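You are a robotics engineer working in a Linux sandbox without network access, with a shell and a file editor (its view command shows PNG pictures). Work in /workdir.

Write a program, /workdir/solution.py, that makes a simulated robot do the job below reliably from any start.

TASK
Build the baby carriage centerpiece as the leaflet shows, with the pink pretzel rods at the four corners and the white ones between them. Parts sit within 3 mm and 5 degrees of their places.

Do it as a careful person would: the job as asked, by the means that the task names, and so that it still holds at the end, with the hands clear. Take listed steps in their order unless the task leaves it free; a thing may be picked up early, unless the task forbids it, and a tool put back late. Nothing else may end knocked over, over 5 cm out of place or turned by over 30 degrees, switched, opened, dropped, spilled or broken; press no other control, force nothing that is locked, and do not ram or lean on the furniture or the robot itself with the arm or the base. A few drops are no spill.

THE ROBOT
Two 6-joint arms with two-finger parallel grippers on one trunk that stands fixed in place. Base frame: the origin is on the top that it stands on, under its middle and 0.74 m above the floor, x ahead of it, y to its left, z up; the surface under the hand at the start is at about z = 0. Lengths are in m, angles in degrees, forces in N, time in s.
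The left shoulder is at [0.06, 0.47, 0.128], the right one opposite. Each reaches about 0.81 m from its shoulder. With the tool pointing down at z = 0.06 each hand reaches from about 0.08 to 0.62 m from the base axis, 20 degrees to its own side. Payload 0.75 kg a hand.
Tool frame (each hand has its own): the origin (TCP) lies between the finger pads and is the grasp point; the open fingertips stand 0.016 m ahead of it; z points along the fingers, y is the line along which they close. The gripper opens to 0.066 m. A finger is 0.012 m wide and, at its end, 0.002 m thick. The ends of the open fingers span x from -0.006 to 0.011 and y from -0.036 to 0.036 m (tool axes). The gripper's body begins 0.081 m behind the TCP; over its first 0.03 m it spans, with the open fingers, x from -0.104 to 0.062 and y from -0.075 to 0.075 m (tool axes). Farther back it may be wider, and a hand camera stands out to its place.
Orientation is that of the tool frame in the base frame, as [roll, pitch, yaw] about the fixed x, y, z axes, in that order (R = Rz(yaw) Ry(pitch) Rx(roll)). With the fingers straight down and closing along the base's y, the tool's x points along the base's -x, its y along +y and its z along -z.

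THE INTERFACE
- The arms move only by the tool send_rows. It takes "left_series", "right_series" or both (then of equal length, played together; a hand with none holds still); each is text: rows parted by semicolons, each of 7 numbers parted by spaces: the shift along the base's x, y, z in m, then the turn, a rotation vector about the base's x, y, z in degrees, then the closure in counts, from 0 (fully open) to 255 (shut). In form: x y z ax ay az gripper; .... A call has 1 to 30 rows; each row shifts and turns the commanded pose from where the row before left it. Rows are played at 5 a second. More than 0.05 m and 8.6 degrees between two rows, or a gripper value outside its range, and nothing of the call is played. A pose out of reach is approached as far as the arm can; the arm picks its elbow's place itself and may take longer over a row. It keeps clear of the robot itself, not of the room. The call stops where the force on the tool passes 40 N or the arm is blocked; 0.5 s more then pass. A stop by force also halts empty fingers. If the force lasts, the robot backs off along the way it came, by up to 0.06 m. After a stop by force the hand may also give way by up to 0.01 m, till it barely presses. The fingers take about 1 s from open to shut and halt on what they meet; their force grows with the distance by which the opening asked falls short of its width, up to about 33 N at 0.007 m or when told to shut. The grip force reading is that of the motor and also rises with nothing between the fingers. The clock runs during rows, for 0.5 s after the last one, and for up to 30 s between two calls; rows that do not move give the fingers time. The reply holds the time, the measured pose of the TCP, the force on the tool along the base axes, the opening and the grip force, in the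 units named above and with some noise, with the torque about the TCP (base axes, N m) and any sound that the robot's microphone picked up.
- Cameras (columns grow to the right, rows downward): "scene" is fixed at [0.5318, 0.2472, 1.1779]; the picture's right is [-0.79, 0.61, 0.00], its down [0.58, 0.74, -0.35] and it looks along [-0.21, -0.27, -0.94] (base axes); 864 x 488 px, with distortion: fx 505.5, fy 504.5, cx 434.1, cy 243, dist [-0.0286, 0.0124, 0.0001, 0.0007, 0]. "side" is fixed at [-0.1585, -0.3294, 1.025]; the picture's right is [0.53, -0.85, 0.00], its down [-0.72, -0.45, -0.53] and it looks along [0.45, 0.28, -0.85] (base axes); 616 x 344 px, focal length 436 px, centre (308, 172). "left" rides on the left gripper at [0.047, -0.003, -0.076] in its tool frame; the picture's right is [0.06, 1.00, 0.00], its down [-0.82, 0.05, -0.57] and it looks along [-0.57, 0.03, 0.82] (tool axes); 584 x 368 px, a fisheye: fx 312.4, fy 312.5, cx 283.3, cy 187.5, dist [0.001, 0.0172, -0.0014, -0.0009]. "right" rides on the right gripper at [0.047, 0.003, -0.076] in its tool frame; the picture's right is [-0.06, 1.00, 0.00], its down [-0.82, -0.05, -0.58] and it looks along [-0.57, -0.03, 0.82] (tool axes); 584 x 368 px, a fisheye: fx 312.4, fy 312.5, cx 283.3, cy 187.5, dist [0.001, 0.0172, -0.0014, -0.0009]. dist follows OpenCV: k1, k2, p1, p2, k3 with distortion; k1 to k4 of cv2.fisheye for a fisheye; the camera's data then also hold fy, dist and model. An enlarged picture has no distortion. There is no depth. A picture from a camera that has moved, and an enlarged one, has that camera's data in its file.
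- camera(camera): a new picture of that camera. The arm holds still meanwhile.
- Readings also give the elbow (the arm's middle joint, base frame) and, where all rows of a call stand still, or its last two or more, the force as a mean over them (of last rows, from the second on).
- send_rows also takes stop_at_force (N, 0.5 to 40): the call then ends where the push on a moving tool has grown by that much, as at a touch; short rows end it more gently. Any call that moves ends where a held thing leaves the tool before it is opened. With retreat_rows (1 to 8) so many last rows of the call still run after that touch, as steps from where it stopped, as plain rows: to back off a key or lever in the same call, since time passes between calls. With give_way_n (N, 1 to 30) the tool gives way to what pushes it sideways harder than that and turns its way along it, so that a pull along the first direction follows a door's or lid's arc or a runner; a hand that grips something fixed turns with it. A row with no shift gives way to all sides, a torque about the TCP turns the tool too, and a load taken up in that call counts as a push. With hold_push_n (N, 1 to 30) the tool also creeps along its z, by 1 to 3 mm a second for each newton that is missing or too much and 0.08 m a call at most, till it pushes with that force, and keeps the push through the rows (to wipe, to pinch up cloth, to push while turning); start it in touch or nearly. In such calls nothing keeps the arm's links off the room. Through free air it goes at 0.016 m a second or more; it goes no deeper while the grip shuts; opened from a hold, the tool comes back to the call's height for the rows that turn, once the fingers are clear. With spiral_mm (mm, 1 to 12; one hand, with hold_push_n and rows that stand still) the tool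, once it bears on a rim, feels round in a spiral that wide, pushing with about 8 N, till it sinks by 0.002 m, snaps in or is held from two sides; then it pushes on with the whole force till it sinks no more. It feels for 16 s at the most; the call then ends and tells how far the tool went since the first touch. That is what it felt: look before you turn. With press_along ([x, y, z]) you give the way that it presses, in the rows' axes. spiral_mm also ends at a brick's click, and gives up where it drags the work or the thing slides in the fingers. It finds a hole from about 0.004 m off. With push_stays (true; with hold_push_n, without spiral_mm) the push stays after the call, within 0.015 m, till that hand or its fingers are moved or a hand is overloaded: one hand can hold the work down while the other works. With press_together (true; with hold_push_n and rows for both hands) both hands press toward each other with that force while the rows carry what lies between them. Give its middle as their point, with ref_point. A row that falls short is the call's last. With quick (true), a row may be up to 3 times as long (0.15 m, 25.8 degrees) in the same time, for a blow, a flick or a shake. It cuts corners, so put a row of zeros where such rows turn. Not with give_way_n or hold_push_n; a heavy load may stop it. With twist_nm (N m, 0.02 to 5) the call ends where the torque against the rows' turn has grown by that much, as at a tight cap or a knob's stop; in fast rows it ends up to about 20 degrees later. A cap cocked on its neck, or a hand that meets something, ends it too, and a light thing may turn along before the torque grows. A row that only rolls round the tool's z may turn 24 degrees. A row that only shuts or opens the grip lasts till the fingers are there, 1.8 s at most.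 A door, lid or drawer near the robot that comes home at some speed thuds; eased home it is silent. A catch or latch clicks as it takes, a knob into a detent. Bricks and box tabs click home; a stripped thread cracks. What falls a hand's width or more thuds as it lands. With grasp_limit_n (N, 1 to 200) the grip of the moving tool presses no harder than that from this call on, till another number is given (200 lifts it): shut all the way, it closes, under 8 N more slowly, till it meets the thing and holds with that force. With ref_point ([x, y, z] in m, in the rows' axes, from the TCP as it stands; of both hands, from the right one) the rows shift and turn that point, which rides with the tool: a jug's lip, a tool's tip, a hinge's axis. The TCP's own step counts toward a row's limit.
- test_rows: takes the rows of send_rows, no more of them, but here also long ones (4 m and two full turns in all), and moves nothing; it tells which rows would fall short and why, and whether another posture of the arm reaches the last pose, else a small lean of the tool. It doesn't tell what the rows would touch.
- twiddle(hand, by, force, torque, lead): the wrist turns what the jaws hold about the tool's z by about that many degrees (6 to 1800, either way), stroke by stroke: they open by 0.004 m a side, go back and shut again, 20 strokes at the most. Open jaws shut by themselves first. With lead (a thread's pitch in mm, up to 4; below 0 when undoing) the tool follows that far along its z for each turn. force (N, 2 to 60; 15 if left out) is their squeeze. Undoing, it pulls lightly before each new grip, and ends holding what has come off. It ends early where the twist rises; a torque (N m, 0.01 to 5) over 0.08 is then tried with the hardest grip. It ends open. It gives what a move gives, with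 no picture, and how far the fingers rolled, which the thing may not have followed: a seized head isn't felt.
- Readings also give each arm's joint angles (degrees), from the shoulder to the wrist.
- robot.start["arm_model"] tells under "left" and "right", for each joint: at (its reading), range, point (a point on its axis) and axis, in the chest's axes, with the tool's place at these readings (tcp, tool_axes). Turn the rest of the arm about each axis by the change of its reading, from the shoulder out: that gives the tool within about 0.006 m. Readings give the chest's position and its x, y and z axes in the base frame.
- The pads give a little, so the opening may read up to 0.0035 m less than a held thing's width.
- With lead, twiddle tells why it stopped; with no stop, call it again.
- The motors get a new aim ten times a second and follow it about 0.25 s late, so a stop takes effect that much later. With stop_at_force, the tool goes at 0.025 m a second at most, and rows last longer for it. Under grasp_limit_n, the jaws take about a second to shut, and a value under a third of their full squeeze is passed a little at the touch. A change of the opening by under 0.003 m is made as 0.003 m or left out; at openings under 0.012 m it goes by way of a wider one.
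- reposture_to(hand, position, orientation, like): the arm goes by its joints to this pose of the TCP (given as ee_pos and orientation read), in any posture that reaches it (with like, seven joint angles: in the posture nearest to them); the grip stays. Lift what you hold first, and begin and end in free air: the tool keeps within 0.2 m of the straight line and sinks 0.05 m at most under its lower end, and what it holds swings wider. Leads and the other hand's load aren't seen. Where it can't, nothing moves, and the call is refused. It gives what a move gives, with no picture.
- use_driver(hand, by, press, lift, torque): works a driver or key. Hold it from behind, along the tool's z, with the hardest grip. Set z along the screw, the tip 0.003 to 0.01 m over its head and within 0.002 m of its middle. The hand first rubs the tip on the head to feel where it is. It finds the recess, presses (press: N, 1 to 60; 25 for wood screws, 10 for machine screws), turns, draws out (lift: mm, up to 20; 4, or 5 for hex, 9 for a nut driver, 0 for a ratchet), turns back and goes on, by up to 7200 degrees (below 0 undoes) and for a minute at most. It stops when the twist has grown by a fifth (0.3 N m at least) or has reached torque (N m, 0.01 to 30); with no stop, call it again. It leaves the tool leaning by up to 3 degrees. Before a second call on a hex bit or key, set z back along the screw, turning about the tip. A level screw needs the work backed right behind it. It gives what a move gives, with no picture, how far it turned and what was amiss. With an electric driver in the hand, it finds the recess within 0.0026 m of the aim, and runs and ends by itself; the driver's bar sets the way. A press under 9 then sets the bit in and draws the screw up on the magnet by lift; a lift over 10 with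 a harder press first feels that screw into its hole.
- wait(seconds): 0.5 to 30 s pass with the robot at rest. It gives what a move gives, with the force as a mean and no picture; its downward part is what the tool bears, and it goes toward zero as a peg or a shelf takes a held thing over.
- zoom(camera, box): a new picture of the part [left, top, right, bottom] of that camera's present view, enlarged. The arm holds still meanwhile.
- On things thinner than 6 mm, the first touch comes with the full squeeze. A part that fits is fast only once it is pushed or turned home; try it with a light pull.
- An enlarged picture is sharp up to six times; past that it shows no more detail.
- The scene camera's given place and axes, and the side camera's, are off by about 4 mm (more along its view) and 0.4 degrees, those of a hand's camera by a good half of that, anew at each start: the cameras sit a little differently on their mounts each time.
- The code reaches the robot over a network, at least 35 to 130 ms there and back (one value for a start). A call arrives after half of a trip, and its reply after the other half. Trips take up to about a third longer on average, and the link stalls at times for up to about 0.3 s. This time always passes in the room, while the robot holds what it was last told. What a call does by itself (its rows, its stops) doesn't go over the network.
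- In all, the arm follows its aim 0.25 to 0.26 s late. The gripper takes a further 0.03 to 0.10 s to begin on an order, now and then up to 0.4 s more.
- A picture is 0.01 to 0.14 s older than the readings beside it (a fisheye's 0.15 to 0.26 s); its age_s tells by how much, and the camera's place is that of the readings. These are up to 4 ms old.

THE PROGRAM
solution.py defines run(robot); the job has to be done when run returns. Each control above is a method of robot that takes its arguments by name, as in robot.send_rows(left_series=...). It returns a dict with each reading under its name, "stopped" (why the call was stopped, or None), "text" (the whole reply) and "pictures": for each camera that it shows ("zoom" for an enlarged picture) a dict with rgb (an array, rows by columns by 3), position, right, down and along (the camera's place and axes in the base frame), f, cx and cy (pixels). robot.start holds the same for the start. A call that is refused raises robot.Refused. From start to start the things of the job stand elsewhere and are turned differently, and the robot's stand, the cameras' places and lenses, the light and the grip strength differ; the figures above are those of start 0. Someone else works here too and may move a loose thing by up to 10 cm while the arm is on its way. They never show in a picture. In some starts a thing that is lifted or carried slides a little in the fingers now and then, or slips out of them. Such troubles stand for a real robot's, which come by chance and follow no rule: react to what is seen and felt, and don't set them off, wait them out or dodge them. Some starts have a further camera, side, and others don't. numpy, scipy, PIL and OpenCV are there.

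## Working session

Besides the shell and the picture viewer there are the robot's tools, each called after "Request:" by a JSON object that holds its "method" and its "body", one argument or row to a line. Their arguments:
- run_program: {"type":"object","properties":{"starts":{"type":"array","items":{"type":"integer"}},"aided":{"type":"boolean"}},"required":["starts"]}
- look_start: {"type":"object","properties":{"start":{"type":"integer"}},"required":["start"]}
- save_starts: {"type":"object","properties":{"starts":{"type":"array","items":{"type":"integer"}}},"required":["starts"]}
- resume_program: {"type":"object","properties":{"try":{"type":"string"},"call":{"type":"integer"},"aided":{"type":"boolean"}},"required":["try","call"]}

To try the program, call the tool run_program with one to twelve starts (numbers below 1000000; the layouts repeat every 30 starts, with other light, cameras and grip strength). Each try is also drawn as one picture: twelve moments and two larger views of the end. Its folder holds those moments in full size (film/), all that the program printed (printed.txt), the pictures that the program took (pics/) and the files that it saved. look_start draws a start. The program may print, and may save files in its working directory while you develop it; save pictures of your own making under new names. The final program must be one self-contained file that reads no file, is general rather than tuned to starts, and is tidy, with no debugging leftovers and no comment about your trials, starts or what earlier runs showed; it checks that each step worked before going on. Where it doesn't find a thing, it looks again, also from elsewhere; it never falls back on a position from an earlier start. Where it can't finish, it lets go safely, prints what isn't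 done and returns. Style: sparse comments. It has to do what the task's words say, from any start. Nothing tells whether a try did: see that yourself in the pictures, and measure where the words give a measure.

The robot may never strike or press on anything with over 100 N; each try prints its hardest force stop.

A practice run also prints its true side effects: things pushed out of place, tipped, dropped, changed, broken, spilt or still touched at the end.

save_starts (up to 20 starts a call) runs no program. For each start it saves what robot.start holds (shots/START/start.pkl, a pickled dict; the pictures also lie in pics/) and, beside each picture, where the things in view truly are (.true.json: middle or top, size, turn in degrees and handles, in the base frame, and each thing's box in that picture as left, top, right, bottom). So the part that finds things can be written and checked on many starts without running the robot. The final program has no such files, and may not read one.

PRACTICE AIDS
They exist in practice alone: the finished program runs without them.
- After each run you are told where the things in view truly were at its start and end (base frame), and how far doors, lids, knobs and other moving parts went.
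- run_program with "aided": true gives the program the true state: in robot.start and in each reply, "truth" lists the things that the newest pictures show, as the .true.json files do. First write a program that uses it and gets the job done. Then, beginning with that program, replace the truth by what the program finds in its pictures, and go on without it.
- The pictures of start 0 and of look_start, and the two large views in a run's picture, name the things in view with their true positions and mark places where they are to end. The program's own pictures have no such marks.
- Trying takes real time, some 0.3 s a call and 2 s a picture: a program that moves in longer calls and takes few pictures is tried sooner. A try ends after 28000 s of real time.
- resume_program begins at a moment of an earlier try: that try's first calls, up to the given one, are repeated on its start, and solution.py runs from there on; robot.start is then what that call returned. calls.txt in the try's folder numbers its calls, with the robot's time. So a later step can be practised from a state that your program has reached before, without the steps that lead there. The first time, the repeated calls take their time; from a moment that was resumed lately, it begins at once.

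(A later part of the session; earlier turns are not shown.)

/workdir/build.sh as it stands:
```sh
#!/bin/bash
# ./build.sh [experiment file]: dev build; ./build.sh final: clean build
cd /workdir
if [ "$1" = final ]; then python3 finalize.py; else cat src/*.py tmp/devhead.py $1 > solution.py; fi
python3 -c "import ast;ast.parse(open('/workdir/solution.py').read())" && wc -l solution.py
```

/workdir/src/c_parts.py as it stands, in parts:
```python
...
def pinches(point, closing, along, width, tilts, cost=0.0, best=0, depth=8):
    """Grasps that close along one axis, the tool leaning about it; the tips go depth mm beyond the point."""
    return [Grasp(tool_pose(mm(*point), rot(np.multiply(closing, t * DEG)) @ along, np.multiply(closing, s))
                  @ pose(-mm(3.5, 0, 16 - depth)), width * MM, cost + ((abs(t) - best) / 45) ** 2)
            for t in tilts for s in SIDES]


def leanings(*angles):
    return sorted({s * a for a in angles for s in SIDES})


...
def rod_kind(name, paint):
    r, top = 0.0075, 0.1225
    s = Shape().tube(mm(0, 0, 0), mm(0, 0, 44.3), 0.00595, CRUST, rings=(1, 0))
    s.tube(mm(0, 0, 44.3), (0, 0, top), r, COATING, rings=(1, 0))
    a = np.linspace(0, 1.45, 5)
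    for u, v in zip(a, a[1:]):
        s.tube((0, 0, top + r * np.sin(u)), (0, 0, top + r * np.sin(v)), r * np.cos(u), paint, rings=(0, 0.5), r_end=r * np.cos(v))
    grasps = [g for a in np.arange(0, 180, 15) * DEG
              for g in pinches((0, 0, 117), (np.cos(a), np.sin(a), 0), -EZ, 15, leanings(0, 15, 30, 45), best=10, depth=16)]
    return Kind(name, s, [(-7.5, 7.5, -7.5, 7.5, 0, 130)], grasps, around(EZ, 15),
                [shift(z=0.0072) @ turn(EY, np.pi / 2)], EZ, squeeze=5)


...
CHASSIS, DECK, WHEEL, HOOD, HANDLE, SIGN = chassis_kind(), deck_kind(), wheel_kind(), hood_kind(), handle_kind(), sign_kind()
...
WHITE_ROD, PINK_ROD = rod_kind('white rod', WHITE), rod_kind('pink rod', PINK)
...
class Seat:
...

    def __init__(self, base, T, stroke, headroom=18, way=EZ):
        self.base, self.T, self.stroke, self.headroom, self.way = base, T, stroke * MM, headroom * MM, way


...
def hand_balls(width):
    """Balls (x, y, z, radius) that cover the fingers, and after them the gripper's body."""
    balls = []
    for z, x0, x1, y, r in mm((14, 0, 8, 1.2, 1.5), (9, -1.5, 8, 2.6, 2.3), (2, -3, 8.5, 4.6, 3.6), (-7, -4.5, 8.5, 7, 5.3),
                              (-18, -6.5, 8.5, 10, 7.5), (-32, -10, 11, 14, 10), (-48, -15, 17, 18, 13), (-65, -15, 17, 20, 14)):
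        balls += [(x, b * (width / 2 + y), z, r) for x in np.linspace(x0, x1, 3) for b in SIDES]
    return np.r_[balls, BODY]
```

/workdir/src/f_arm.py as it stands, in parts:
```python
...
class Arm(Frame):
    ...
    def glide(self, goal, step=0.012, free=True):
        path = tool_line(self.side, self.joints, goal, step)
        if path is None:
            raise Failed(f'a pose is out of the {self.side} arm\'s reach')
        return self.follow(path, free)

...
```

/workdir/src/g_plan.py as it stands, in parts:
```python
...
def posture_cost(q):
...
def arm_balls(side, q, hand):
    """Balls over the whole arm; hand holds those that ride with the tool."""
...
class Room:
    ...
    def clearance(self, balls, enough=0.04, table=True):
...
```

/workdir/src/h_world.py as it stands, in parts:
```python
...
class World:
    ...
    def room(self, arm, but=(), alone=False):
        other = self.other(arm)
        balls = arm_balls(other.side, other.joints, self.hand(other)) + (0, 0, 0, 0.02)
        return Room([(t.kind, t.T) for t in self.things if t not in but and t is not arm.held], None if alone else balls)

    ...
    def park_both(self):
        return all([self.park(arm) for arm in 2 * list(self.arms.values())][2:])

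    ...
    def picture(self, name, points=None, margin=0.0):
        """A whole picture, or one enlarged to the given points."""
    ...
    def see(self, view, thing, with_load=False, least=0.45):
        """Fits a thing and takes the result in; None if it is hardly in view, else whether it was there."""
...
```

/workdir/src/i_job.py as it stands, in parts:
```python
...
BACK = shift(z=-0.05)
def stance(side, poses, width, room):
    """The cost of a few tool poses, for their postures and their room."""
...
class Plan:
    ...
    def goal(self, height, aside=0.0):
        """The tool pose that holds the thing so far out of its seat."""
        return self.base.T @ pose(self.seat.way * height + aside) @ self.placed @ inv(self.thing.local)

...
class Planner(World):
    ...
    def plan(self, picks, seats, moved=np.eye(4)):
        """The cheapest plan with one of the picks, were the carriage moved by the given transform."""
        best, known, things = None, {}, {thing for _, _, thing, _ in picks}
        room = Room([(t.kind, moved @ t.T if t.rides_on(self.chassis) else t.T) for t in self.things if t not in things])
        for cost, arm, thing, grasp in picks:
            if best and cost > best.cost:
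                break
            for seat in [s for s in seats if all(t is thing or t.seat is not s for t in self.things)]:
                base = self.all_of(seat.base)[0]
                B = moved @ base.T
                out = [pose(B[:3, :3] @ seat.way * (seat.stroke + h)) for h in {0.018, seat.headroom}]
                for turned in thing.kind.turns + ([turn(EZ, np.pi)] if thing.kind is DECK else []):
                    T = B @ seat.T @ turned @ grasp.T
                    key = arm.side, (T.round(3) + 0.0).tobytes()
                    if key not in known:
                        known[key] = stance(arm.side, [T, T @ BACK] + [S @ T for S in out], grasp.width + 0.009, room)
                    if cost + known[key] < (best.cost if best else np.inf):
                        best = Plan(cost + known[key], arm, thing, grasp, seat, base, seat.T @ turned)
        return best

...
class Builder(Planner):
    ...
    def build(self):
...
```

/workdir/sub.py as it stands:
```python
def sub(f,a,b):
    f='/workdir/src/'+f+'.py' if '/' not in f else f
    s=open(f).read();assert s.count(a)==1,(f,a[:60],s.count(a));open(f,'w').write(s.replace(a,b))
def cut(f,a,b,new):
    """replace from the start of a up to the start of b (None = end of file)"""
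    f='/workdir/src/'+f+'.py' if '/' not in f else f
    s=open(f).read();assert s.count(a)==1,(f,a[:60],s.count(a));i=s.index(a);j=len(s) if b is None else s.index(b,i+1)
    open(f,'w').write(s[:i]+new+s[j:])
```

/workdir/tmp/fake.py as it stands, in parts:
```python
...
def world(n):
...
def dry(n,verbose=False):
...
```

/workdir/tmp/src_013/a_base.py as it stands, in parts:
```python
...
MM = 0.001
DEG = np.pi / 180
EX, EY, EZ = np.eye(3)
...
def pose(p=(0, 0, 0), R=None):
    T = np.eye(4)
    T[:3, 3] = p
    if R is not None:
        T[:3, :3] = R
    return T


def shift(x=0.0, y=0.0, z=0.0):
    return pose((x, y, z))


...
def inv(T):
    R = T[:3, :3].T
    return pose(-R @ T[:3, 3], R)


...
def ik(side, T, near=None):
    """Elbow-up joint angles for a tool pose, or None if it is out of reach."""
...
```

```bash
            points = self.in_sight(name, [base, thing] if name == plan.arm.side else [thing])
            if points is None:
                continue
            if name == plan.arm.side:
                view = self.picture(name, points, 0.008)
            else:
                view = self.picture(name, np.r_[mouths, apply(thing.T, thing.kind.points)], 0.06 if wide else 0.02)
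            there = [self.see(view, base.root, True)] if wide else self.see_carriage(view, base)
            seen.append((True in there, self.see(view, thing) is True))
            if np.any(seen, 0).all() and len(seen) > wide and self.doubt(base, thing, thing.kind.tips) < sure:
                break
        trace('watch', [f'{a:d}{b:d}' for a, b in seen], np.array(plan.misfit()) / MM, self.doubt(base, thing, thing.kind.tips) / MM,
              rotvec(inv(base.T) @ thing.T @ inv(plan.placed)) / DEG)
        if not any(there for there, _ in seen):
            raise Missing(base)
        if not any(held for _, held in seen):
            raise Failed(f'the {thing.kind.name} is not seen in the fingers')

    def post_observer(self, plan):
        """Takes the other hand's camera to where it sees the part go in."""
        arm, thing, stroke = plan.arm, plan.thing, plan.seat.stroke
        hover = plan.goal(stroke + 0.016)
        poses = hover, plan.goal(0), plan.goal(0) @ BACK, shift(z=0.06) @ hover
        postures = [q for q in (ik(arm.side, T) for T in poses) if q is not None]
        if not postures:
            raise Failed(f'the seat is out of the {arm.side} arm\\'s reach')
        balls = np.concatenate([arm_balls(arm.side, q, self.hand(arm)) for q in postures]) + (0, 0, 0, 0.01)
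        rest = [t for t in self.things if t is not thing]
        keys = [apply(plan.goal(stroke + h) @ thing.local, thing.kind.tips) for h in (0.002, 0.008)]
        keys += [apply(plan.goal(0) @ thing.local, (thing.kind.tips + 2 * thing.kind.middle) / 3)]
        scenery = [(t.kind.shape, t.T) for t in rest] + self.masks(arm, postures[0])
        self.go_look(self.other(arm), np.concatenate(keys), (0.2, 0.26, 0.32), 42, Room([(t.kind, t.T) for t in rest], balls),
                     scenery, lambda out: 0.5 * (1 - abs(out @ hover[:3, 1])))
        self.make_way(arm, hover, 0.01)

    def engage(self, plan):
        """Pecks at the seat's mouth until the part's tips are seen to be in."""
        arm, stroke = plan.arm, plan.seat.stroke
        for peck in range(8):
            aside = np.cross(plan.seat.way, self.chance.normal(size=3)) * min(0.08 * peck, 0.4) * MM
            for _ in range(3):
                arm.settle(plan.goal(stroke + 0.003, aside), 1.0 * MM, 2)
                self.watch(plan, 0.35 * MM)
                if plan.misfit()[1] < 1.3 * MM:
                    break
            arm.glide(plan.goal(stroke - 0.006, aside), 0.003, free=False)
            self.slacken(plan.thing)
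            self.watch(plan, 0.5 * MM)
            trace('peck', peck, (plan.misfit()[0] - stroke) / MM)
            if plan.misfit()[0] < stroke - 0.0025:
                return True
        return False

    def push_home(self, plan):
        for tolerance in mm(1.2, 1.5, 2.5):
            plan.arm.glide(plan.goal(-0.0015), 0.004, free=False)
            self.slacken(plan.thing)
            self.watch(plan, 0.5 * MM)
            if plan.misfit()[0] < tolerance:
                return True
        return False

    def put(self, plan):
        arm, thing, seat = plan.arm, plan.thing, plan.seat
        self.post_observer(plan)
        self.go(arm, plan.goal(seat.stroke + 0.016))
        for _ in range(3):
            self.slacken(thing)
            self.watch(plan, 0.8 * MM, wide=True)
            arm.settle(plan.goal(seat.stroke + 0.008), 1.5 * MM, 2)
            self.watch(plan, 0.3 * MM)
            if self.engage(plan) and self.push_home(plan):
                break
            arm.glide(plan.goal(seat.stroke + 0.016), 0.004, free=False)
        else:
            raise Failed(f'the {thing.kind.name} does not go in')
        centred, opening = plan.goal(max(plan.misfit()[0], 0)), plan.grasp.width + 0.009
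        thing.reset(plan.base, plan.placed, spread(0.1, 0.1, 0.1, 0.1, 0.1, 0.1))
        thing.seat, thing.placed = seat, plan.placed
        self.let_go(arm, opening, centred)
        self.chassis.loosen(spread(1, 1, 0, 0, 0, 0.5))
        self.inspect(thing)

    def off_seat(self, thing):
        """How far and by what angle a part is off its place."""
        kind, T = thing.kind, inv(thing.placed) @ thing.local
        angle = np.linalg.norm(rotvec(T) if kind.spin is None else np.cross(T[:3, :3] @ kind.spin, kind.spin))
        return np.linalg.norm(apply(T, kind.middle) - kind.middle), angle

    def inspect(self, thing):
        """Measures where a released part sits; one that seems out of true is measured again from elsewhere."""
        base, share = thing.parent, 0.7 if thing.setbacks < 2 else 1.0
        thing.home, found = False, False
        for standing in (True, False):
            thing.reset(base, thing.local, thing.play())
            for view in self.glances(thing, standing):
                if True in self.see_carriage(view, base) and self.see(view, thing):
                    found = True
                    if self.doubt(base, thing, [thing.kind.middle]) < 0.5 * MM:
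                        break
            distance, angle = self.off_seat(thing)
            trace('inspect', thing.kind.name, found, untwist(inv(thing.placed) @ thing.local) / np.r_[[MM] * 3, [DEG] * 3],
                  distance / MM, angle / DEG, 'doubt', self.doubt(base, thing, [thing.kind.middle]) / MM)
            if found and distance < 3 * MM * share and angle < 5 * DEG * share:
                thing.home = True
                return
        if not found:
            raise Missing(thing)
        thing.setbacks += 1

    def shove(self, arm, thing, grasp, track):
        """Slides the carriage over the table."""
        chassis = self.chassis
        self.park(self.other(arm))
        self.close_in(arm, thing, grasp)
        held, drift = inv(chassis.T) @ arm.T, chassis.T @ inv(track[0])
        path = [ik(arm.side, shift(z=0.001) @ blend(drift @ T, T, s) @ held) for T, s in zip(track, np.linspace(0, 1, len(track)))]
        if all(q is not None for q in path):
            arm.follow(path, free=False)
        T = arm.T @ inv(held)
        chassis.reset(None, flat(T[0, 3], T[1, 3], yaw_of(T)), spread(4, 4, 0.1, 0.05, 0.05, 4))
        self.unchecked = [t for t in self.all_of(DECK, WHEEL, thing.kind) if t.seat]
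        self.let_go(arm, grasp.opening, arm.T)
        arm.glide(shift(z=0.03) @ arm.T)
        if not self.see(self.picture(arm.side), chassis, True):
            raise Missing(chassis)
        trace('shoved', untwist(inv(track[-1]) @ chassis.T) / np.r_[[MM] * 3, [DEG] * 3])

    def advance(self, steps, fresh):
        """Does the next thing for the first of these steps: moves the carriage, moves a part, or fits one."""
        kind, seats = steps[0]
        things = self.loose(kind)
        plan = self.plan(self.picks(things), seats)
        cost = plan.cost if plan else np.inf
        if fresh:
            self.census()
        if (fresh or cost > 5) and self.shoves < 12 and (shove := self.better_station(steps, not plan)):
            self.shoves += 1
            if not fresh:
                self.census()
            return self.shove(*shove)
        for thing in [t for t in things if not t.parent and cost > 5 and t.setbacks < 4]:
            for total, arm, grasp, T in self.detour(thing, seats):
                trace('detour', kind.name, cost, total, T[:2, 3])
                if total + 1 < cost:
                    thing.setbacks += 1
                    self.take(arm, thing, grasp)
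                    return self.lay_down(arm, T)
        if not plan:
            raise Failed(f'there is no way to fit the {kind.name}')
        trace('plan', kind.name, plan.arm.side, float(cost), plan.seat.T[:3, 3] / MM, 'tilt', float(np.arccos(-plan.grasp.T[2, 2]) / DEG))
        if not plan.arm.held:
            self.take(plan.arm, plan.thing, plan.grasp)
        self.put(plan)

    def recover(self, trouble):
        thing = trouble.thing
        thing.setbacks += 1
        if isinstance(trouble, Dropped):
            fell, (parent, local, thing.seat) = thing.T, thing.origin
            thing.parent.held = None
            thing.reset(parent, local, 0 * ON_TABLE)
            if parent and self.confirm(thing):
                return
            thing.reset(None, fell, ON_TABLE)
        self.refind(thing.root)
        if thing.parent and not self.confirm(thing):
            self.refind(thing)

    def open_steps(self):
        """The leaflet's steps that are not done, stage by stage."""
        stages = [[(kind, self.free(seats)) for kind, seats in stage if self.free(seats)] for stage in STAGES]
        return [steps for steps in stages if steps]

    def build(self):
        for arm in self.arms.values():
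            self.calibrate_mount(arm)
        self.survey()
        self.chance, self.unchecked, self.shoves = np.random.default_rng(0), [], 0
        left, troubles, reviewed, trouble = None, 0, False, None
        for _ in range(90):
            try:
                if isinstance(trouble, (Missing, Dropped)):
                    self.recover(trouble)
                trouble = None
                while self.unchecked:
                    if self.unchecked[0].seat:
                        self.inspect(self.unchecked[0])
                    self.unchecked.pop(0)
                stages = self.open_steps()
                if stages:
                    fresh, left = left is None or len(stages) < left, min(left or 9, len(stages))
                    self.advance(stages[0], fresh)
                elif reviewed:
                    return
                else:
                    self.unchecked, reviewed = self.all_of(WHEEL, DECK, HOOD, HANDLE, WHITE_ROD, PINK_ROD, SIGN), True
            except Failed as error:
                trace('TROUBLE', str(error))
                trouble, troubles = error, troubles + 1
                if troubles > 14:
                    raise
        raise Failed('the parts do not stay in place')
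''')
sub('i_job','def make_way(self, arm, T):','def make_way(self, arm, T, margin=0.035):')
sub('i_job','0.06, False) < 0.035 for q','0.06, False) < margin for q')
sub('i_job','''        thing.reset(None, T, thing.play() * 0)
        thing.loosen(0.3 * thing.play())
''','''        thing.reset(None, T, 0 * ON_TABLE)
        thing.loosen(0.3 * thing.play())
''')
EOF
./py tmp/e2.py && cat dev.py && cat > tmp/fake.py <<'EOF'
"""kinematic dry run of the whole job"""
from dev import *
import dev, time
from t_search import truth
class Fake:
    class Refused(Exception): pass
    def __init__(s,n): s.start=pickle.load(open(f'shots/{n}/start.pkl','rb'))
def follow(s,path,free=True): s.q=np.array(path[-1])-s.offset; s.width=s.width if s.closure==255 else OPEN*(1-s.closure/255)
Arm.follow=follow; Arm.resync=lambda s:setattr(s,'astray',False)
def op(s,w): s.set_opening(w); s.width=min(w,OPEN)
Arm.open=op
def world(n):
    w=Builder(Fake(n));tr=truth(n)
    for k,T in tr.items():
        if k is HANDLE: T=T@pose(-apply(k.rests[0],k.middle)*(1,1,0))@k.rests[0]
        t=w.add(k,None,T,ON_TABLE);t.rest=k.rests[0]
        for p,S in STOCK.get(k,()): w.add(p,t,S,ON_TABLE)
    for t in np.random.default_rng(n).permutation(w.all_of(WHITE_ROD))[:4]: t.kind=PINK_ROD
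    for a in w.arms.values(): a.q=PARKED.copy()
    return w
def dry(n,verbose=False):
    w=world(n);t0=time.time();o=[]
    if len(w.things)<23: print(n,'incomplete',[t.kind.name for t in w.things if not t.parent]);return
    def tr(what,*a):
        if what=='shove': o.append(f'<{a[2][0]} {a[3][:4]} {a[0][0]:.2f},{a[0][1]:.2f},{a[1]:.0f}>')
        if what=='plan': o.append(f'{a[0][0]}{a[1][0]}{a[2]:.1f}')
        if what=='detour': o.append(f'[detour {a[0][:4]} {a[1]:.1f} {a[2]:.1f}]')
        if what=='TROUBLE':
            o.append('!'+a[0][-34:])
            if sum(x[0]=='!' for x in o)>2: raise KeyboardInterrupt
        if verbose and what in('vantage',): o.append(f'(h{a[3]:.1f})')
    Builder.build.__globals__['trace']=tr
    ci=w.close_in
    def close_in(arm,thing,grasp):
        def shut(l): arm.width=grasp.width;arm.closure=255;return arm.width
        arm.shut=shut;ci(arm,thing,grasp)
    w.close_in=close_in;w.picture=lambda *a:None;w.see=lambda *a,**k:True;w.doubt=lambda *a:0;w.in_sight=lambda *a:np.zeros((9,3))
    w.survey,w.calibrate_mount=lambda:0,lambda a:0
    try: w.build(); o.append('parked' if w.park_both() else 'NOPARK')
    except (Failed,KeyboardInterrupt) as e: o.append('FAILED')
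    print(n,f'{time.time()-t0:.0f}s',*o,flush=True);return w
if __name__=='__main__':
    for n in map(int,sys.argv[1:]): dry(n)
EOF
./build.sh tmp/x_job.py; (timeout 560 ./py tmp/fake.py 0 1 2 > tmp/f1.txt 2>&1 & timeout 560 ./py tmp/fake.py 5 6 8 > tmp/f2.txt 2>&1; wait); cat tmp/f1.txt tmp/f2.txt
```

```text
import sys, json, glob, pickle, os
sys.path.insert(0,'/workdir')
import plt
from PIL import Image
def load_src(files=None):
    fs=sorted(glob.glob('/workdir/src/*.py')) if files is None else [glob.glob(f'/workdir/src/{f}_*.py')[0] for f in files]
    g={}
    for f in fs: exec(compile(open(f).read(),f,'exec'),g)
    return g
globals().update({k:v for k,v in load_src().items() if not k.startswith('__')})
np.set_printoptions(precision=2,suppress=True,linewidth=220)
def lv(path):
    path=path.replace('.png','')
    d=json.load(open(path+'.json'));d['rgb']=np.array(Image.open(path+'.png').convert('RGB'))
    return View(d)
def pic(run,n): return lv(glob.glob(f'/workdir/runs/{run}/pics/{n:03d}_*.png')[0])
def draw(view,things,scale=1.0,others=(),step=4,crop=None):
    im=cv2.resize(view.rgb[:,:,::-1].copy(),None,fx=scale,fy=scale,interpolation=cv2.INTER_CUBIC)
    for k,(sh,T) in enumerate(things):
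        if not (sh.lines or sh.outlines): continue
        e=Edges(sh,T,view,[t for j,t in enumerate(things) if j!=k]+list(others),step=step/scale)
        for p in e.uv: cv2.circle(im,tuple(int(v) for v in ((p+0.5)*scale-0.5)*16),14,[(255,0,0),(0,200,0),(0,0,255),(255,0,255),(0,255,255)][k%5],-1,cv2.LINE_AA,4)
    if crop: im=im[int(crop[1]*scale):int(crop[3]*scale),int(crop[0]*scale):int(crop[2]*scale)]
    return im
def back(view,uv,z=None,plane=None):
    xy=(np.atleast_2d(uv)-view.centre)/view.focal
    D=np.c_[xy,np.ones(len(xy))]@view.T[:3,:3].T;o=view.T[:3,3]
    n,d=(EZ,z) if plane is None else plane
    return o+D*((d-o@n)/(D@n))[:,None]
def rectify(view,T,x,y,res):
    X,Y=np.meshgrid(np.arange(x[0],x[1],res),np.arange(y[1],y[0],-res))
    uv=view.pixels(apply(T,np.c_[X.ravel(),Y.ravel(),np.zeros(X.size)])).reshape(X.shape+(2,)).astype(np.float32)
    return cv2.remap(view.rgb[:,:,::-1].copy(),uv,None,cv2.INTER_CUBIC)
def grid(im,x,y,res,step=0.01):
    im=im.copy();ov=im.copy()
    for v in np.arange(np.ceil(x[0]/step),x[1]/step):
        u=int(round((v*step-x[0])/res));cv2.line(ov,(u,0),(u,im.shape[0]),(255,0,0));cv2.putText(im,f'{v*step*1000:.0f}',(u+1,10),0,0.33,(0,255,255))
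    for v in np.arange(np.ceil(y[0]/step),y[1]/step):
        u=int(round((y[1]-v*step)/res));cv2.line(ov,(0,u),(im.shape[1],u),(255,0,0));cv2.putText(im,f'{v*step*1000:.0f}',(0,u-1),0,0.33,(0,255,255))
    return cv2.addWeighted(im,0.75,ov,0.25,0)
def show(T): return f'[{T[0,3]*1000:.1f} {T[1,3]*1000:.1f} {T[2,3]*1000:.1f}] rpy {Rotation.from_matrix(T[:3,:3]).as_euler("xyz",degrees=True)}'
2194 solution.py
0 35s <l chas 0.24,-0.00,-135> ll0.0 ll0.3 el0.0 el0.1 dr0.0 <r deck 0.26,-0.03,-135> wl1.0 wl1.5 <r deck 0.26,-0.03,45> wl1.0 wl1.5 hr0.1 hr1.2 wr0.0 wr0.2 wr0.2 wr0.3 pr0.0 pr0.8 pr2.1 pr3.1 sr0.3 parked
1 30s ll0.1 ll1.3 el0.1 el2.3 dr0.0 wl0.7 wl1.4 <r deck 0.26,0.03,45> wl0.7 wl2.1 hr0.0 hr1.7 wr0.2 wr0.5 wr0.7 wr1.7 pr0.2 pr3.1 <l hood 0.24,-0.00,-135> pr0.2 pr0.8 sr0.3 parked
2 33s ll0.0 ll0.8 el0.0 el0.4 dr0.0 wl0.6 wl1.5 <r deck 0.26,-0.03,45> wl1.0 wl1.6 hr0.0 hr1.8 wr0.0 wr0.2 wr0.6 wr1.8 pr0.0 pr0.8 pr1.9 pr4.4 sr0.3 parked
5 72s <l chas 0.22,0.01,45> ll0.0 ll0.1 el0.0 el0.1 dr0.0 <l deck 0.29,0.03,63> wl0.7 wl0.7 <l deck 0.25,0.03,-135> wl0.7 wl1.8 hr0.0 <r hood 0.22,-0.03,-135> [detour hand inf 2.4] hr1.0 wr0.0 wr0.0 wr0.2 wr0.4 pr0.1 pr1.0 pr1.7 pr2.9 sr0.3 parked
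6 180s ll0.0 ll0.1 el0.0 el2.0 dr1.0 wl0.6 wl0.7 <r deck 0.28,-0.00,45> wl0.7 wl2.2 hr0.0 hr2.8 wr0.2 wr0.2 wr0.7 wr0.9 pr0.2 pr1.3 pr3.4 <r hood 0.22,-0.03,-153> !se is out of the right arm's reach pr0.1 sr0.3 parked
8 27s ll0.0 ll2.1 el0.0 el0.1 dr0.0 wl2.1 wl2.5 <r deck 0.26,-0.03,-135> wl1.1 wl1.6 hr0.0 hr4.4 wr0.0 wr0.2 wr0.9 wr0.6 pr0.0 pr0.6 pr2.2 pr2.7 sr0.3 parked
```

```bash
cd /workdir
cat > tmp/t1.py <<'EOF'
from fake import *
import fake
w=world(2)
tr=[]
orig=w.put
def put(p):
    if p.thing.kind in(WHITE_ROD,PINK_ROD,SIGN,HANDLE):
        T=p.goal(0);room=w.room(p.arm,[p.thing],alone=True);hand=hand_balls(p.grasp.width+.009)
        B=inv(p.base.T)@T
        print(p.thing.kind.name,p.seat.T[:2,3]/MM,f'{p.cost:.1f} g{p.grasp.cost:.1f} z',B[:3,2],'y',B[:3,1],'post',[round(posture_cost(ik(p.arm.side,S)),1) for S in(T,T@BACK,shift(z=p.seat.stroke+p.seat.headroom)@T)],'clear',round(room.clearance(arm_balls(p.arm.side,ik(p.arm.side,T),hand))/MM,1),ik(p.arm.side,T)/DEG)
    orig(p)
w.put=put
fake.world=lambda n:w
dry(2)
EOF
PYTHONPATH=/workdir/tmp ./py tmp/t1.py
```

```text
Traceback (most recent call last):
  File "/workdir/tmp/t1.py", line 1, in <module>
    from fake import *
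  File "/workdir/tmp/fake.py", line 2, in <module>
    from dev import *
  File "/workdir/dev.py", line 3, in <module>
    import plt
  File "/workdir/plt.py", line 1, in <module>
    import cv2, numpy as np
ModuleNotFoundError: No module named 'cv2'
```

```bash
cd /workdir && cat py; ./py tmp/t1.py
```

```text
#!/bin/sh
PYTHONPATH=/workdir:$PYTHONPATH exec python3 "$@"
handle [89.  0.] 1.8 g1.3 z [ 0.79 -0.   -0.62] y [0. 1. 0.] post [np.float64(0.0), np.float64(0.0), np.float64(0.0)] clear 23.9 [ 68.04  17.46  89.53 -39.29  29.14  50.22]
white rod [-18.   0.] 0.0 g0.0 z [ 0.25  0.07 -0.97] y [-0.26  0.97  0.  ] post [np.float64(0.0), np.float64(0.0), np.float64(0.0)] clear 25.9 [67.06 11.6  77.07 -1.88 76.45  7.26]
white rod [ 20. -34.] 0.2 g0.2 z [ 0.35  0.35 -0.87] y [-0.71  0.71  0.  ] post [np.float64(0.0), np.float64(0.0), np.float64(0.0)] clear 12.6 [ 54.44   9.86  83.12  19.01  63.18 -40.6 ]
white rod [20. 34.] 0.6 g0.2 z [ 0.43  0.25 -0.87] y [-0.5   0.87  0.  ] post [np.float64(0.0), np.float64(0.0), np.float64(0.0)] clear 14.1 [66.78 11.63 80.67  4.83 58.04 -9.7 ]
white rod [58.  0.] 1.8 g0.2 z [ 0.43  0.25 -0.87] y [-0.5   0.87 -0.  ] post [np.float64(0.0), np.float64(0.0), np.float64(0.1)] clear 7.3 [ 60.87  16.78  73.28   8.03  60.94 -16.22]
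pink rod [-18. -34.] 0.0 g0.0 z [ 0.18  0.18 -0.97] y [ 0.71 -0.71  0.  ] post [np.float64(0.0), np.float64(0.0), np.float64(0.0)] clear 8.8 [ 58.74   9.31  80.56   7.91  77.34 147.87]
pink rod [-18.  34.] 0.8 g0.2 z [ 0.35 -0.35 -0.87] y [-0.71 -0.71  0.  ] post [np.float64(0.0), np.float64(0.0), np.float64(0.4)] clear 5.3 [ 82.39  19.31  70.15 -29.76  86.67 -96.87]
pink rod [ 58. -34.] 1.9 g0.2 z [ 0.43  0.25 -0.87] y [-0.5   0.87  0.  ] post [np.float64(0.0), np.float64(0.0), np.float64(0.0)] clear 1.8 [ 56.56  15.08  75.75  10.43  60.86 -21.23]
pink rod [58. 34.] 4.4 g0.2 z [ 0.48 -0.13 -0.87] y [-0.26 -0.97  0.  ] post [np.float64(0.0), np.float64(0.0), np.float64(2.1)] clear 1.2 [  74.26   22.9    64.6   -21.61   71.34 -132.61]
sign [20.  0.] 0.3 g0.3 z [ 0.71  0.   -0.71] y [0. 1. 0.] post [np.float64(0.0), np.float64(0.0), np.float64(0.0)] clear 30.5 [ 71.95   2.87  87.88 -24.64  50.25  36.12]
2 31s ll0.0 ll0.8 el0.0 el0.4 dr0.0 wl0.6 wl1.5 <r deck 0.26,-0.03,45> wl1.0 wl1.6 hr0.0 hr1.8 wr0.0 wr0.2 wr0.6 wr1.8 pr0.0 pr0.8 pr1.9 pr4.4 sr0.3 parked
```

```bash
cd /workdir && cat > tmp/e3.py <<'EOF'
from sub import *
sub('c_parts','pinches((0, 0, 117), (np.cos(a), np.sin(a), 0), -EZ, 15, leanings(0, 15, 30, 45), best=10, depth=16)]','pinches((0, 0, 118), (np.cos(a), np.sin(a), 0), -EZ, 15, leanings(0, 15, 30, 45), best=10, depth=10)]')
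sub('c_parts','[(-7.5, 7.5, -7.5, 7.5, 0, 130)]','[(-6.8, 6.8, -6.8, 6.8, 0, 128)]')
sub('i_job','''                out = [pose(B[:3, :3] @ seat.way * (seat.stroke + h)) for h in {0.018, seat.headroom}]
''','''                near, far = (pose(B[:3, :3] @ seat.way * (seat.stroke + h)) for h in (0.018, seat.headroom))
''')
sub('i_job','''                        known[key] = stance(arm.side, [T, T @ BACK] + [S @ T for S in out], grasp.width + 0.009, room)
''','''                        known[key] = stance(arm.side, [T, T @ BACK, near @ T], grasp.width + 0.009, room)
                        if seat.headroom and known[key] < np.inf:
                            known[key] += 0.25 * stance(arm.side, [far @ T], grasp.width, room)
''')
sub('c_parts','headroom=18','headroom=0')
sub('i_job','''        arm.glide(shift(z=0.03) @ arm.T)
        if not self.see(self.picture(arm.side), chassis, True):''','''        if not self.see(self.picture(arm.side), chassis, True):''')
EOF
./py tmp/e3.py; (timeout 570 ./py tmp/fake.py 2 3 4 7 9 10 11 12 > tmp/f1.txt 2>&1 & timeout 570 ./py tmp/fake.py 13 14 15 16 17 18 19 > tmp/f2.txt 2>&1; wait); cat tmp/f1.txt tmp/f2.txt
```

```text
2 27s ll0.0 ll0.8 el0.0 el0.4 dr0.0 wl0.6 wl1.5 <r deck 0.26,-0.03,45> wl1.0 wl1.6 hr0.0 hr1.8 wr0.0 wr0.2 wr0.2 wr0.6 pr0.0 pr0.2 pr0.3 pr1.2 sr0.3 parked
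3 39s <l chas 0.24,-0.00,-135> ll0.0 ll0.3 el0.0 el0.1 dr0.0 <r deck 0.30,-0.03,-135> wl0.7 wl1.9 <r deck 0.26,-0.03,45> wl1.0 wl1.5 hr0.1 hr1.2 wr0.0 wr0.2 wr0.2 wr0.4 pr0.0 pr0.2 pr0.9 pr1.0 sr0.3 parked
4 40s ll0.1 ll0.4 el0.0 el3.2 dr0.9 wl0.6 wl0.7 <l deck 0.26,0.03,45> wl0.7 wl2.1 hr0.0 hr1.7 wr0.2 wr0.3 wr0.6 wr0.6 pr0.2 pr0.9 pr1.2 pr1.2 sr0.8 parked
7 36s <l chas 0.24,-0.00,-135> ll0.0 ll0.3 el0.0 el0.1 dr0.0 <l deck 0.32,-0.00,-117> wl0.7 wl1.1 <r deck 0.26,-0.03,45> wl1.2 wl1.6 hr0.1 hr1.2 wr0.0 wr0.2 wr0.2 wr0.2 pr0.0 pr0.2 pr0.9 pr0.9 sr0.3 parked
9 34s ll0.0 ll0.1 el0.0 el0.4 dr0.0 <r deck 0.28,-0.00,45> wl0.7 wl2.0 <r deck 0.26,-0.03,-135> wl1.0 wl1.6 hr0.3 hr1.2 wr0.0 wr0.2 wr0.2 wr0.2 pr0.0 pr0.2 pr0.9 pr1.0 sr0.3 parked
10 78s ll0.0 ll0.0 el0.0 el2.2 dr0.0 wl0.9 wl2.8 <l deck 0.22,0.03,-99> wl1.0 wl1.3 hr1.0 <l deck 0.22,-0.03,27> [detour hand inf 2.4] hr1.1 wr0.0 wr0.0 wr0.1 wr0.1 pr0.0 pr0.0 pr0.0 pr0.2 sr0.3 parked
11 33s ll0.0 ll0.1 el0.0 el0.1 dr0.1 <l deck 0.32,-0.00,-117> wl0.7 wl1.1 <r deck 0.28,-0.00,45> wl0.7 wl2.2 hr0.0 hr1.3 wr0.2 wr0.2 wr0.4 wr0.6 pr0.2 pr0.5 pl0.8 pr0.9 sr0.7 parked
12 71s ll0.1 ll1.0 el0.0 el1.8 dr0.0 wl0.6 wl1.0 <r deck 0.28,-0.00,-135> wl0.7 wl2.0 hr0.1 <l deck 0.24,-0.00,45> !there is no way to fit the handle !there is no way to fit the handle !there is no way to fit the handle FAILED
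13 90s ll0.0 ll0.8 el0.0 el0.1 dr0.0 <l deck 0.31,0.03,-117> wl0.7 wl1.1 <l deck 0.26,0.04,63> wl0.7 wl2.6 <l deck 0.24,-0.00,45> hr0.0 <l deck 0.24,-0.00,-135> !there is no way to fit the handle !there is no way to fit the handle !there is no way to fit the handle FAILED
14 29s ll0.1 ll1.1 el0.0 el3.9 dr0.4 wl0.6 wl0.7 <r deck 0.28,-0.00,-135> wl0.7 wl2.2 hr0.0 hr4.5 wr0.2 wr0.2 wr0.4 wr0.6 pr0.2 pr0.5 pr1.1 pr1.2 sr0.7 parked
15 36s <l chas 0.24,-0.00,-135> ll0.0 ll0.3 el0.0 el0.1 dr0.0 <l deck 0.32,-0.00,-117> wl0.7 wl1.1 <l deck 0.26,0.03,45> wl0.7 wl2.1 hr0.0 hr1.7 wr0.2 wr0.3 wr0.6 wr0.6 pr0.2 pr0.7 pr1.2 pr1.2 sr1.2 parked
16 58s <l chas 0.24,-0.00,45> ll0.0 ll0.3 el0.0 el0.1 dr0.0 <l deck 0.32,-0.00,63> wl0.6 wl0.8 <l deck 0.26,0.03,-135> wl0.7 wl2.1 hr0.0 hr4.5 wr0.2 wr0.3 wr0.6 wr0.6 pr0.2 pr0.7 pr1.2 pr1.7 sr1.2 parked
17 51s <l chas 0.25,-0.00,45> ll0.0 ll0.4 el0.0 el0.1 dr0.0 <l deck 0.32,0.02,63> wl0.7 wl0.7 <l deck 0.21,0.06,-135> wl1.2 wl2.8 hr0.1 hr1.7 wr0.2 wr0.4 wr0.6 wr0.6 pr0.2 pr1.2 pr1.3 <r hood 0.24,-0.00,-135> pr1.2 sr0.4 parked
18 74s <l chas 0.24,-0.00,45> ll0.0 ll0.3 el0.0 el0.1 dr0.0 <r deck 0.28,-0.00,45> wl0.7 wl2.1 <r deck 0.26,-0.03,-135> wl1.2 wl1.6 hr3.0 !there is no way to fit the handle !there is no way to fit the handle !there is no way to fit the handle FAILED
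19 45s <l chas 0.23,-0.00,45> ll0.0 ll0.2 el0.0 el0.1 dr0.0 <l deck 0.21,0.03,81> wl1.0 wl1.0 <l deck 0.21,0.03,-99> wl1.0 wl1.0 hr0.0 hr4.3 wr0.2 wr0.2 wr0.3 wr0.8 pr0.2 pr0.2 pr0.9 pr1.2 sr0.8 parked
```

```bash
cd /workdir && cat > tmp/x_job.py <<'EOF'
def main(robot):
    w = Builder(robot)
    try: w.build(); w.park_both(); print('DONE')
    except Failed as e: print('FAILED', e)
EOF
./build.sh tmp/x_job.py; cp -r src tmp/src_014
```

```text
2195 solution.py
```

Request:
{"method": "run_program", "body": {
  "starts": [2,34,41]
}}

```text
start 2: the program ran to its end; ended at 176 s after 78 calls; force stops 0; side effects: none; picture: runs/014_start2/film.png
truly, at the start (base frame, m): carriage chassis middle [0.281, -0.009, 0.056], turned -131.0 degrees; long side panel middle [0.341, 0.262, 0.035], turned -89.0 degrees; short end panel middle [0.288, 0.311, 0.035], turned -89.0 degrees; long side panel middle [0.393, 0.263, 0.035], turned -89.0 degrees; short end panel middle [0.29, 0.211, 0.035], turned -89.0 degrees; carriage wheel middle [0.193, 0.303, 0.035], turned -89.0 degrees; carriage wheel middle [0.195, 0.213, 0.035], turned -89.0 degrees; carriage wheel middle [0.238, 0.304, 0.035], turned -89.0 degrees; carriage wheel middle [0.24, 0.214, 0.035], turned -89.0 degrees; carriage deck middle [0.609, -0.362, 0.026], turned -152.0 degrees; carriage hood middle [0.401, -0.192, 0.03], turned -85.0 degrees; carriage handle middle [0.227, -0.197, 0.005], turned -104.0 degrees; heart sign middle [0.339, -0.376, 0.113], turned -96.0 degrees; pink pretzel rod middle [0.243, -0.338, 0.073], turned -94.0 degrees; white pretzel rod middle [0.291, -0.338, 0.073], turned -95.0 degrees; pink pretzel rod middle [0.284, -0.378, 0.073], turned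 -93.0 degrees
truly, at the end (base frame, m): carriage chassis middle [0.281, -0.009, 0.056], turned -131.0 degrees; long side panel middle [0.341, 0.262, 0.035], turned -89.0 degrees; short end panel middle [0.288, 0.311, 0.035], turned -89.0 degrees; long side panel middle [0.393, 0.263, 0.035], turned -89.0 degrees; short end panel middle [0.29, 0.211, 0.035], turned -89.0 degrees; carriage wheel middle [0.193, 0.303, 0.035], turned -89.0 degrees; carriage wheel middle [0.195, 0.213, 0.035], turned -89.0 degrees; carriage wheel middle [0.238, 0.304, 0.035], turned -89.0 degrees; carriage wheel middle [0.24, 0.214, 0.035], turned -89.0 degrees; carriage deck middle [0.609, -0.362, 0.026], turned -152.0 degrees; carriage hood middle [0.401, -0.192, 0.03], turned -85.0 degrees; carriage handle middle [0.227, -0.197, 0.005], turned -104.0 degrees; heart sign middle [0.339, -0.376, 0.113], turned -96.0 degrees; pink pretzel rod middle [0.243, -0.338, 0.073], turned -94.0 degrees; white pretzel rod middle [0.291, -0.338, 0.073], turned -95.0 degrees; pink pretzel rod middle [0.284, -0.378, 0.073], turned -93.0 degrees
FAILED not found: rod rack
real 221s cpu 32s calls 78

start 34: the program ran to its end; ended at 2182 s after 1463 calls; force stops 0; side effects: none; picture: runs/014_start34/film.png
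truly, at the start (base frame, m): carriage chassis middle [0.378, 0.032, 0.056], turned -91.0 degrees; long side panel middle [0.362, 0.317, 0.035], turned -79.0 degrees; short end panel middle [0.302, 0.356, 0.035], turned -79.0 degrees; long side panel middle [0.413, 0.326, 0.035], turned -79.0 degrees; short end panel middle [0.32, 0.258, 0.035], turned -79.0 degrees; carriage wheel middle [0.209, 0.334, 0.035], turned -79.0 degrees; carriage wheel middle [0.226, 0.245, 0.035], turned -79.0 degrees; carriage wheel middle [0.254, 0.342, 0.035], turned -79.0 degrees; carriage wheel middle [0.27, 0.254, 0.035], turned -79.0 degrees; carriage deck middle [0.564, -0.227, 0.026], turned -115.0 degrees; carriage hood middle [0.371, -0.138, 0.03], turned -81.0 degrees; carriage handle middle [0.176, -0.159, 0.005], turned -171.0 degrees; heart sign middle [0.295, -0.283, 0.113], turned -56.0 degrees; pink pretzel rod middle [0.197, -0.314, 0.073], turned -56.0 degrees; white pretzel rod middle [0.233, -0.289, 0.073], turned -56.0 degrees; pink pretzel rod middle [0.256, -0.322, 0.073], turned -56.0 degrees
truly, at the end (base frame, m): carriage chassis middle [0.291, -0.005, 0.056], turned 41.0 degrees; long side panel middle [0.316, -0.034, 0.072], turned -139.0 degrees; short end panel middle [0.226, -0.061, 0.072], turned -49.0 degrees; long side panel middle [0.265, 0.025, 0.072], turned 41.0 degrees; short end panel middle [0.356, 0.052, 0.072], turned 131.0 degrees; carriage wheel middle [0.296, 0.074, 0.029], turned 41.0 degrees; carriage wheel middle [0.37, -0.01, 0.029], turned 41.0 degrees; carriage wheel middle [0.286, -0.084, 0.029], turned -139.0 degrees; carriage wheel middle [0.212, 0.001, 0.029], turned 41.0 degrees; carriage deck middle [0.291, -0.005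, 0.126], turned 42.0 degrees; carriage hood middle [0.241, -0.05, 0.156], turned 42.0 degrees; carriage handle middle [0.368, 0.064, 0.144], turned 42.0 degrees; heart sign middle [0.306, 0.008, 0.211], turned 42.0 degrees; pink pretzel rod middle [0.255, 0.008, 0.171], turned -35.0 degrees; white pretzel rod middle [0.277, -0.017, 0.171], turned 47.0 degrees; pink pretzel rod middle [0.3, -0.043, 0.171], turned -19.0 degrees
DONE
real 3729s cpu 344s calls 1463

start 41: the program ran to its end; ended at 2636 s after 1697 calls; force stops 0; side effects: none; picture: runs/014_start41/film.png
truly, at the start (base frame, m): carriage chassis middle [0.229, 0.014, 0.056], turned 179.0 degrees; long side panel middle [0.314, 0.307, 0.035], turned -104.0 degrees; short end panel middle [0.276, 0.368, 0.035], turned -104.0 degrees; long side panel middle [0.364, 0.294, 0.035], turned -104.0 degrees; short end panel middle [0.251, 0.272, 0.035], turned -104.0 degrees; carriage wheel middle [0.183, 0.387, 0.035], turned -104.0 degrees; carriage wheel middle [0.16, 0.3, 0.035], turned -104.0 degrees; carriage wheel middle [0.226, 0.376, 0.035], turned -104.0 degrees; carriage wheel middle [0.204, 0.289, 0.035], turned -104.0 degrees; carriage deck middle [0.422, -0.324, 0.026], turned -18.0 degrees; carriage hood middle [0.3, -0.189, 0.03], turned -100.0 degrees; carriage handle middle [0.456, -0.081, 0.005], turned -104.0 degrees; heart sign middle [0.181, -0.197, 0.113], turned -90.0 degrees; pink pretzel rod middle [0.083, -0.167, 0.073], turned -90.0 degrees; white pretzel rod middle [0.127, -0.167, 0.073], turned -90.0 degrees; pink pretzel rod middle [0.127, -0.207, 0.073], turned -90.0 degrees
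truly, at the end (base frame, m): carriage chassis middle [0.254, 0.03, 0.056], turned 45.0 degrees; long side panel middle [0.282, 0.003, 0.072], turned -135.0 degrees; short end panel middle [0.315, 0.091, 0.072], turned 135.0 degrees; long side panel middle [0.227, 0.059, 0.072], turned -135.0 degrees; short end panel middle [0.193, -0.03, 0.072], turned 135.0 degrees; carriage wheel middle [0.175, 0.031, 0.029], turned 44.0 degrees; carriage wheel middle [0.254, 0.11, 0.029], turned 45.0 degrees; carriage wheel middle [0.333, 0.03, 0.029], turned -135.0 degrees; carriage wheel middle [0.254, -0.049, 0.029], turned -135.0 degrees; carriage deck middle [0.254, 0.03, 0.126], turned 45.0 degrees; carriage hood middle [0.206, -0.018, 0.156], turned 45.0 degrees; carriage handle middle [0.326, 0.104, 0.144], turned 45.0 degrees; heart sign middle [0.267, 0.044, 0.211], turned -135.0 degrees; pink pretzel rod middle [0.216, 0.041, 0.171], turned 0.0 degrees; white pretzel rod middle [0.241, 0.018, 0.171], turned -16.0 degrees; pink pretzel rod middle [0.265, -0.006, 0.171], turned 0.0 degrees
DONE
real 4681s cpu 436s calls 1697
```

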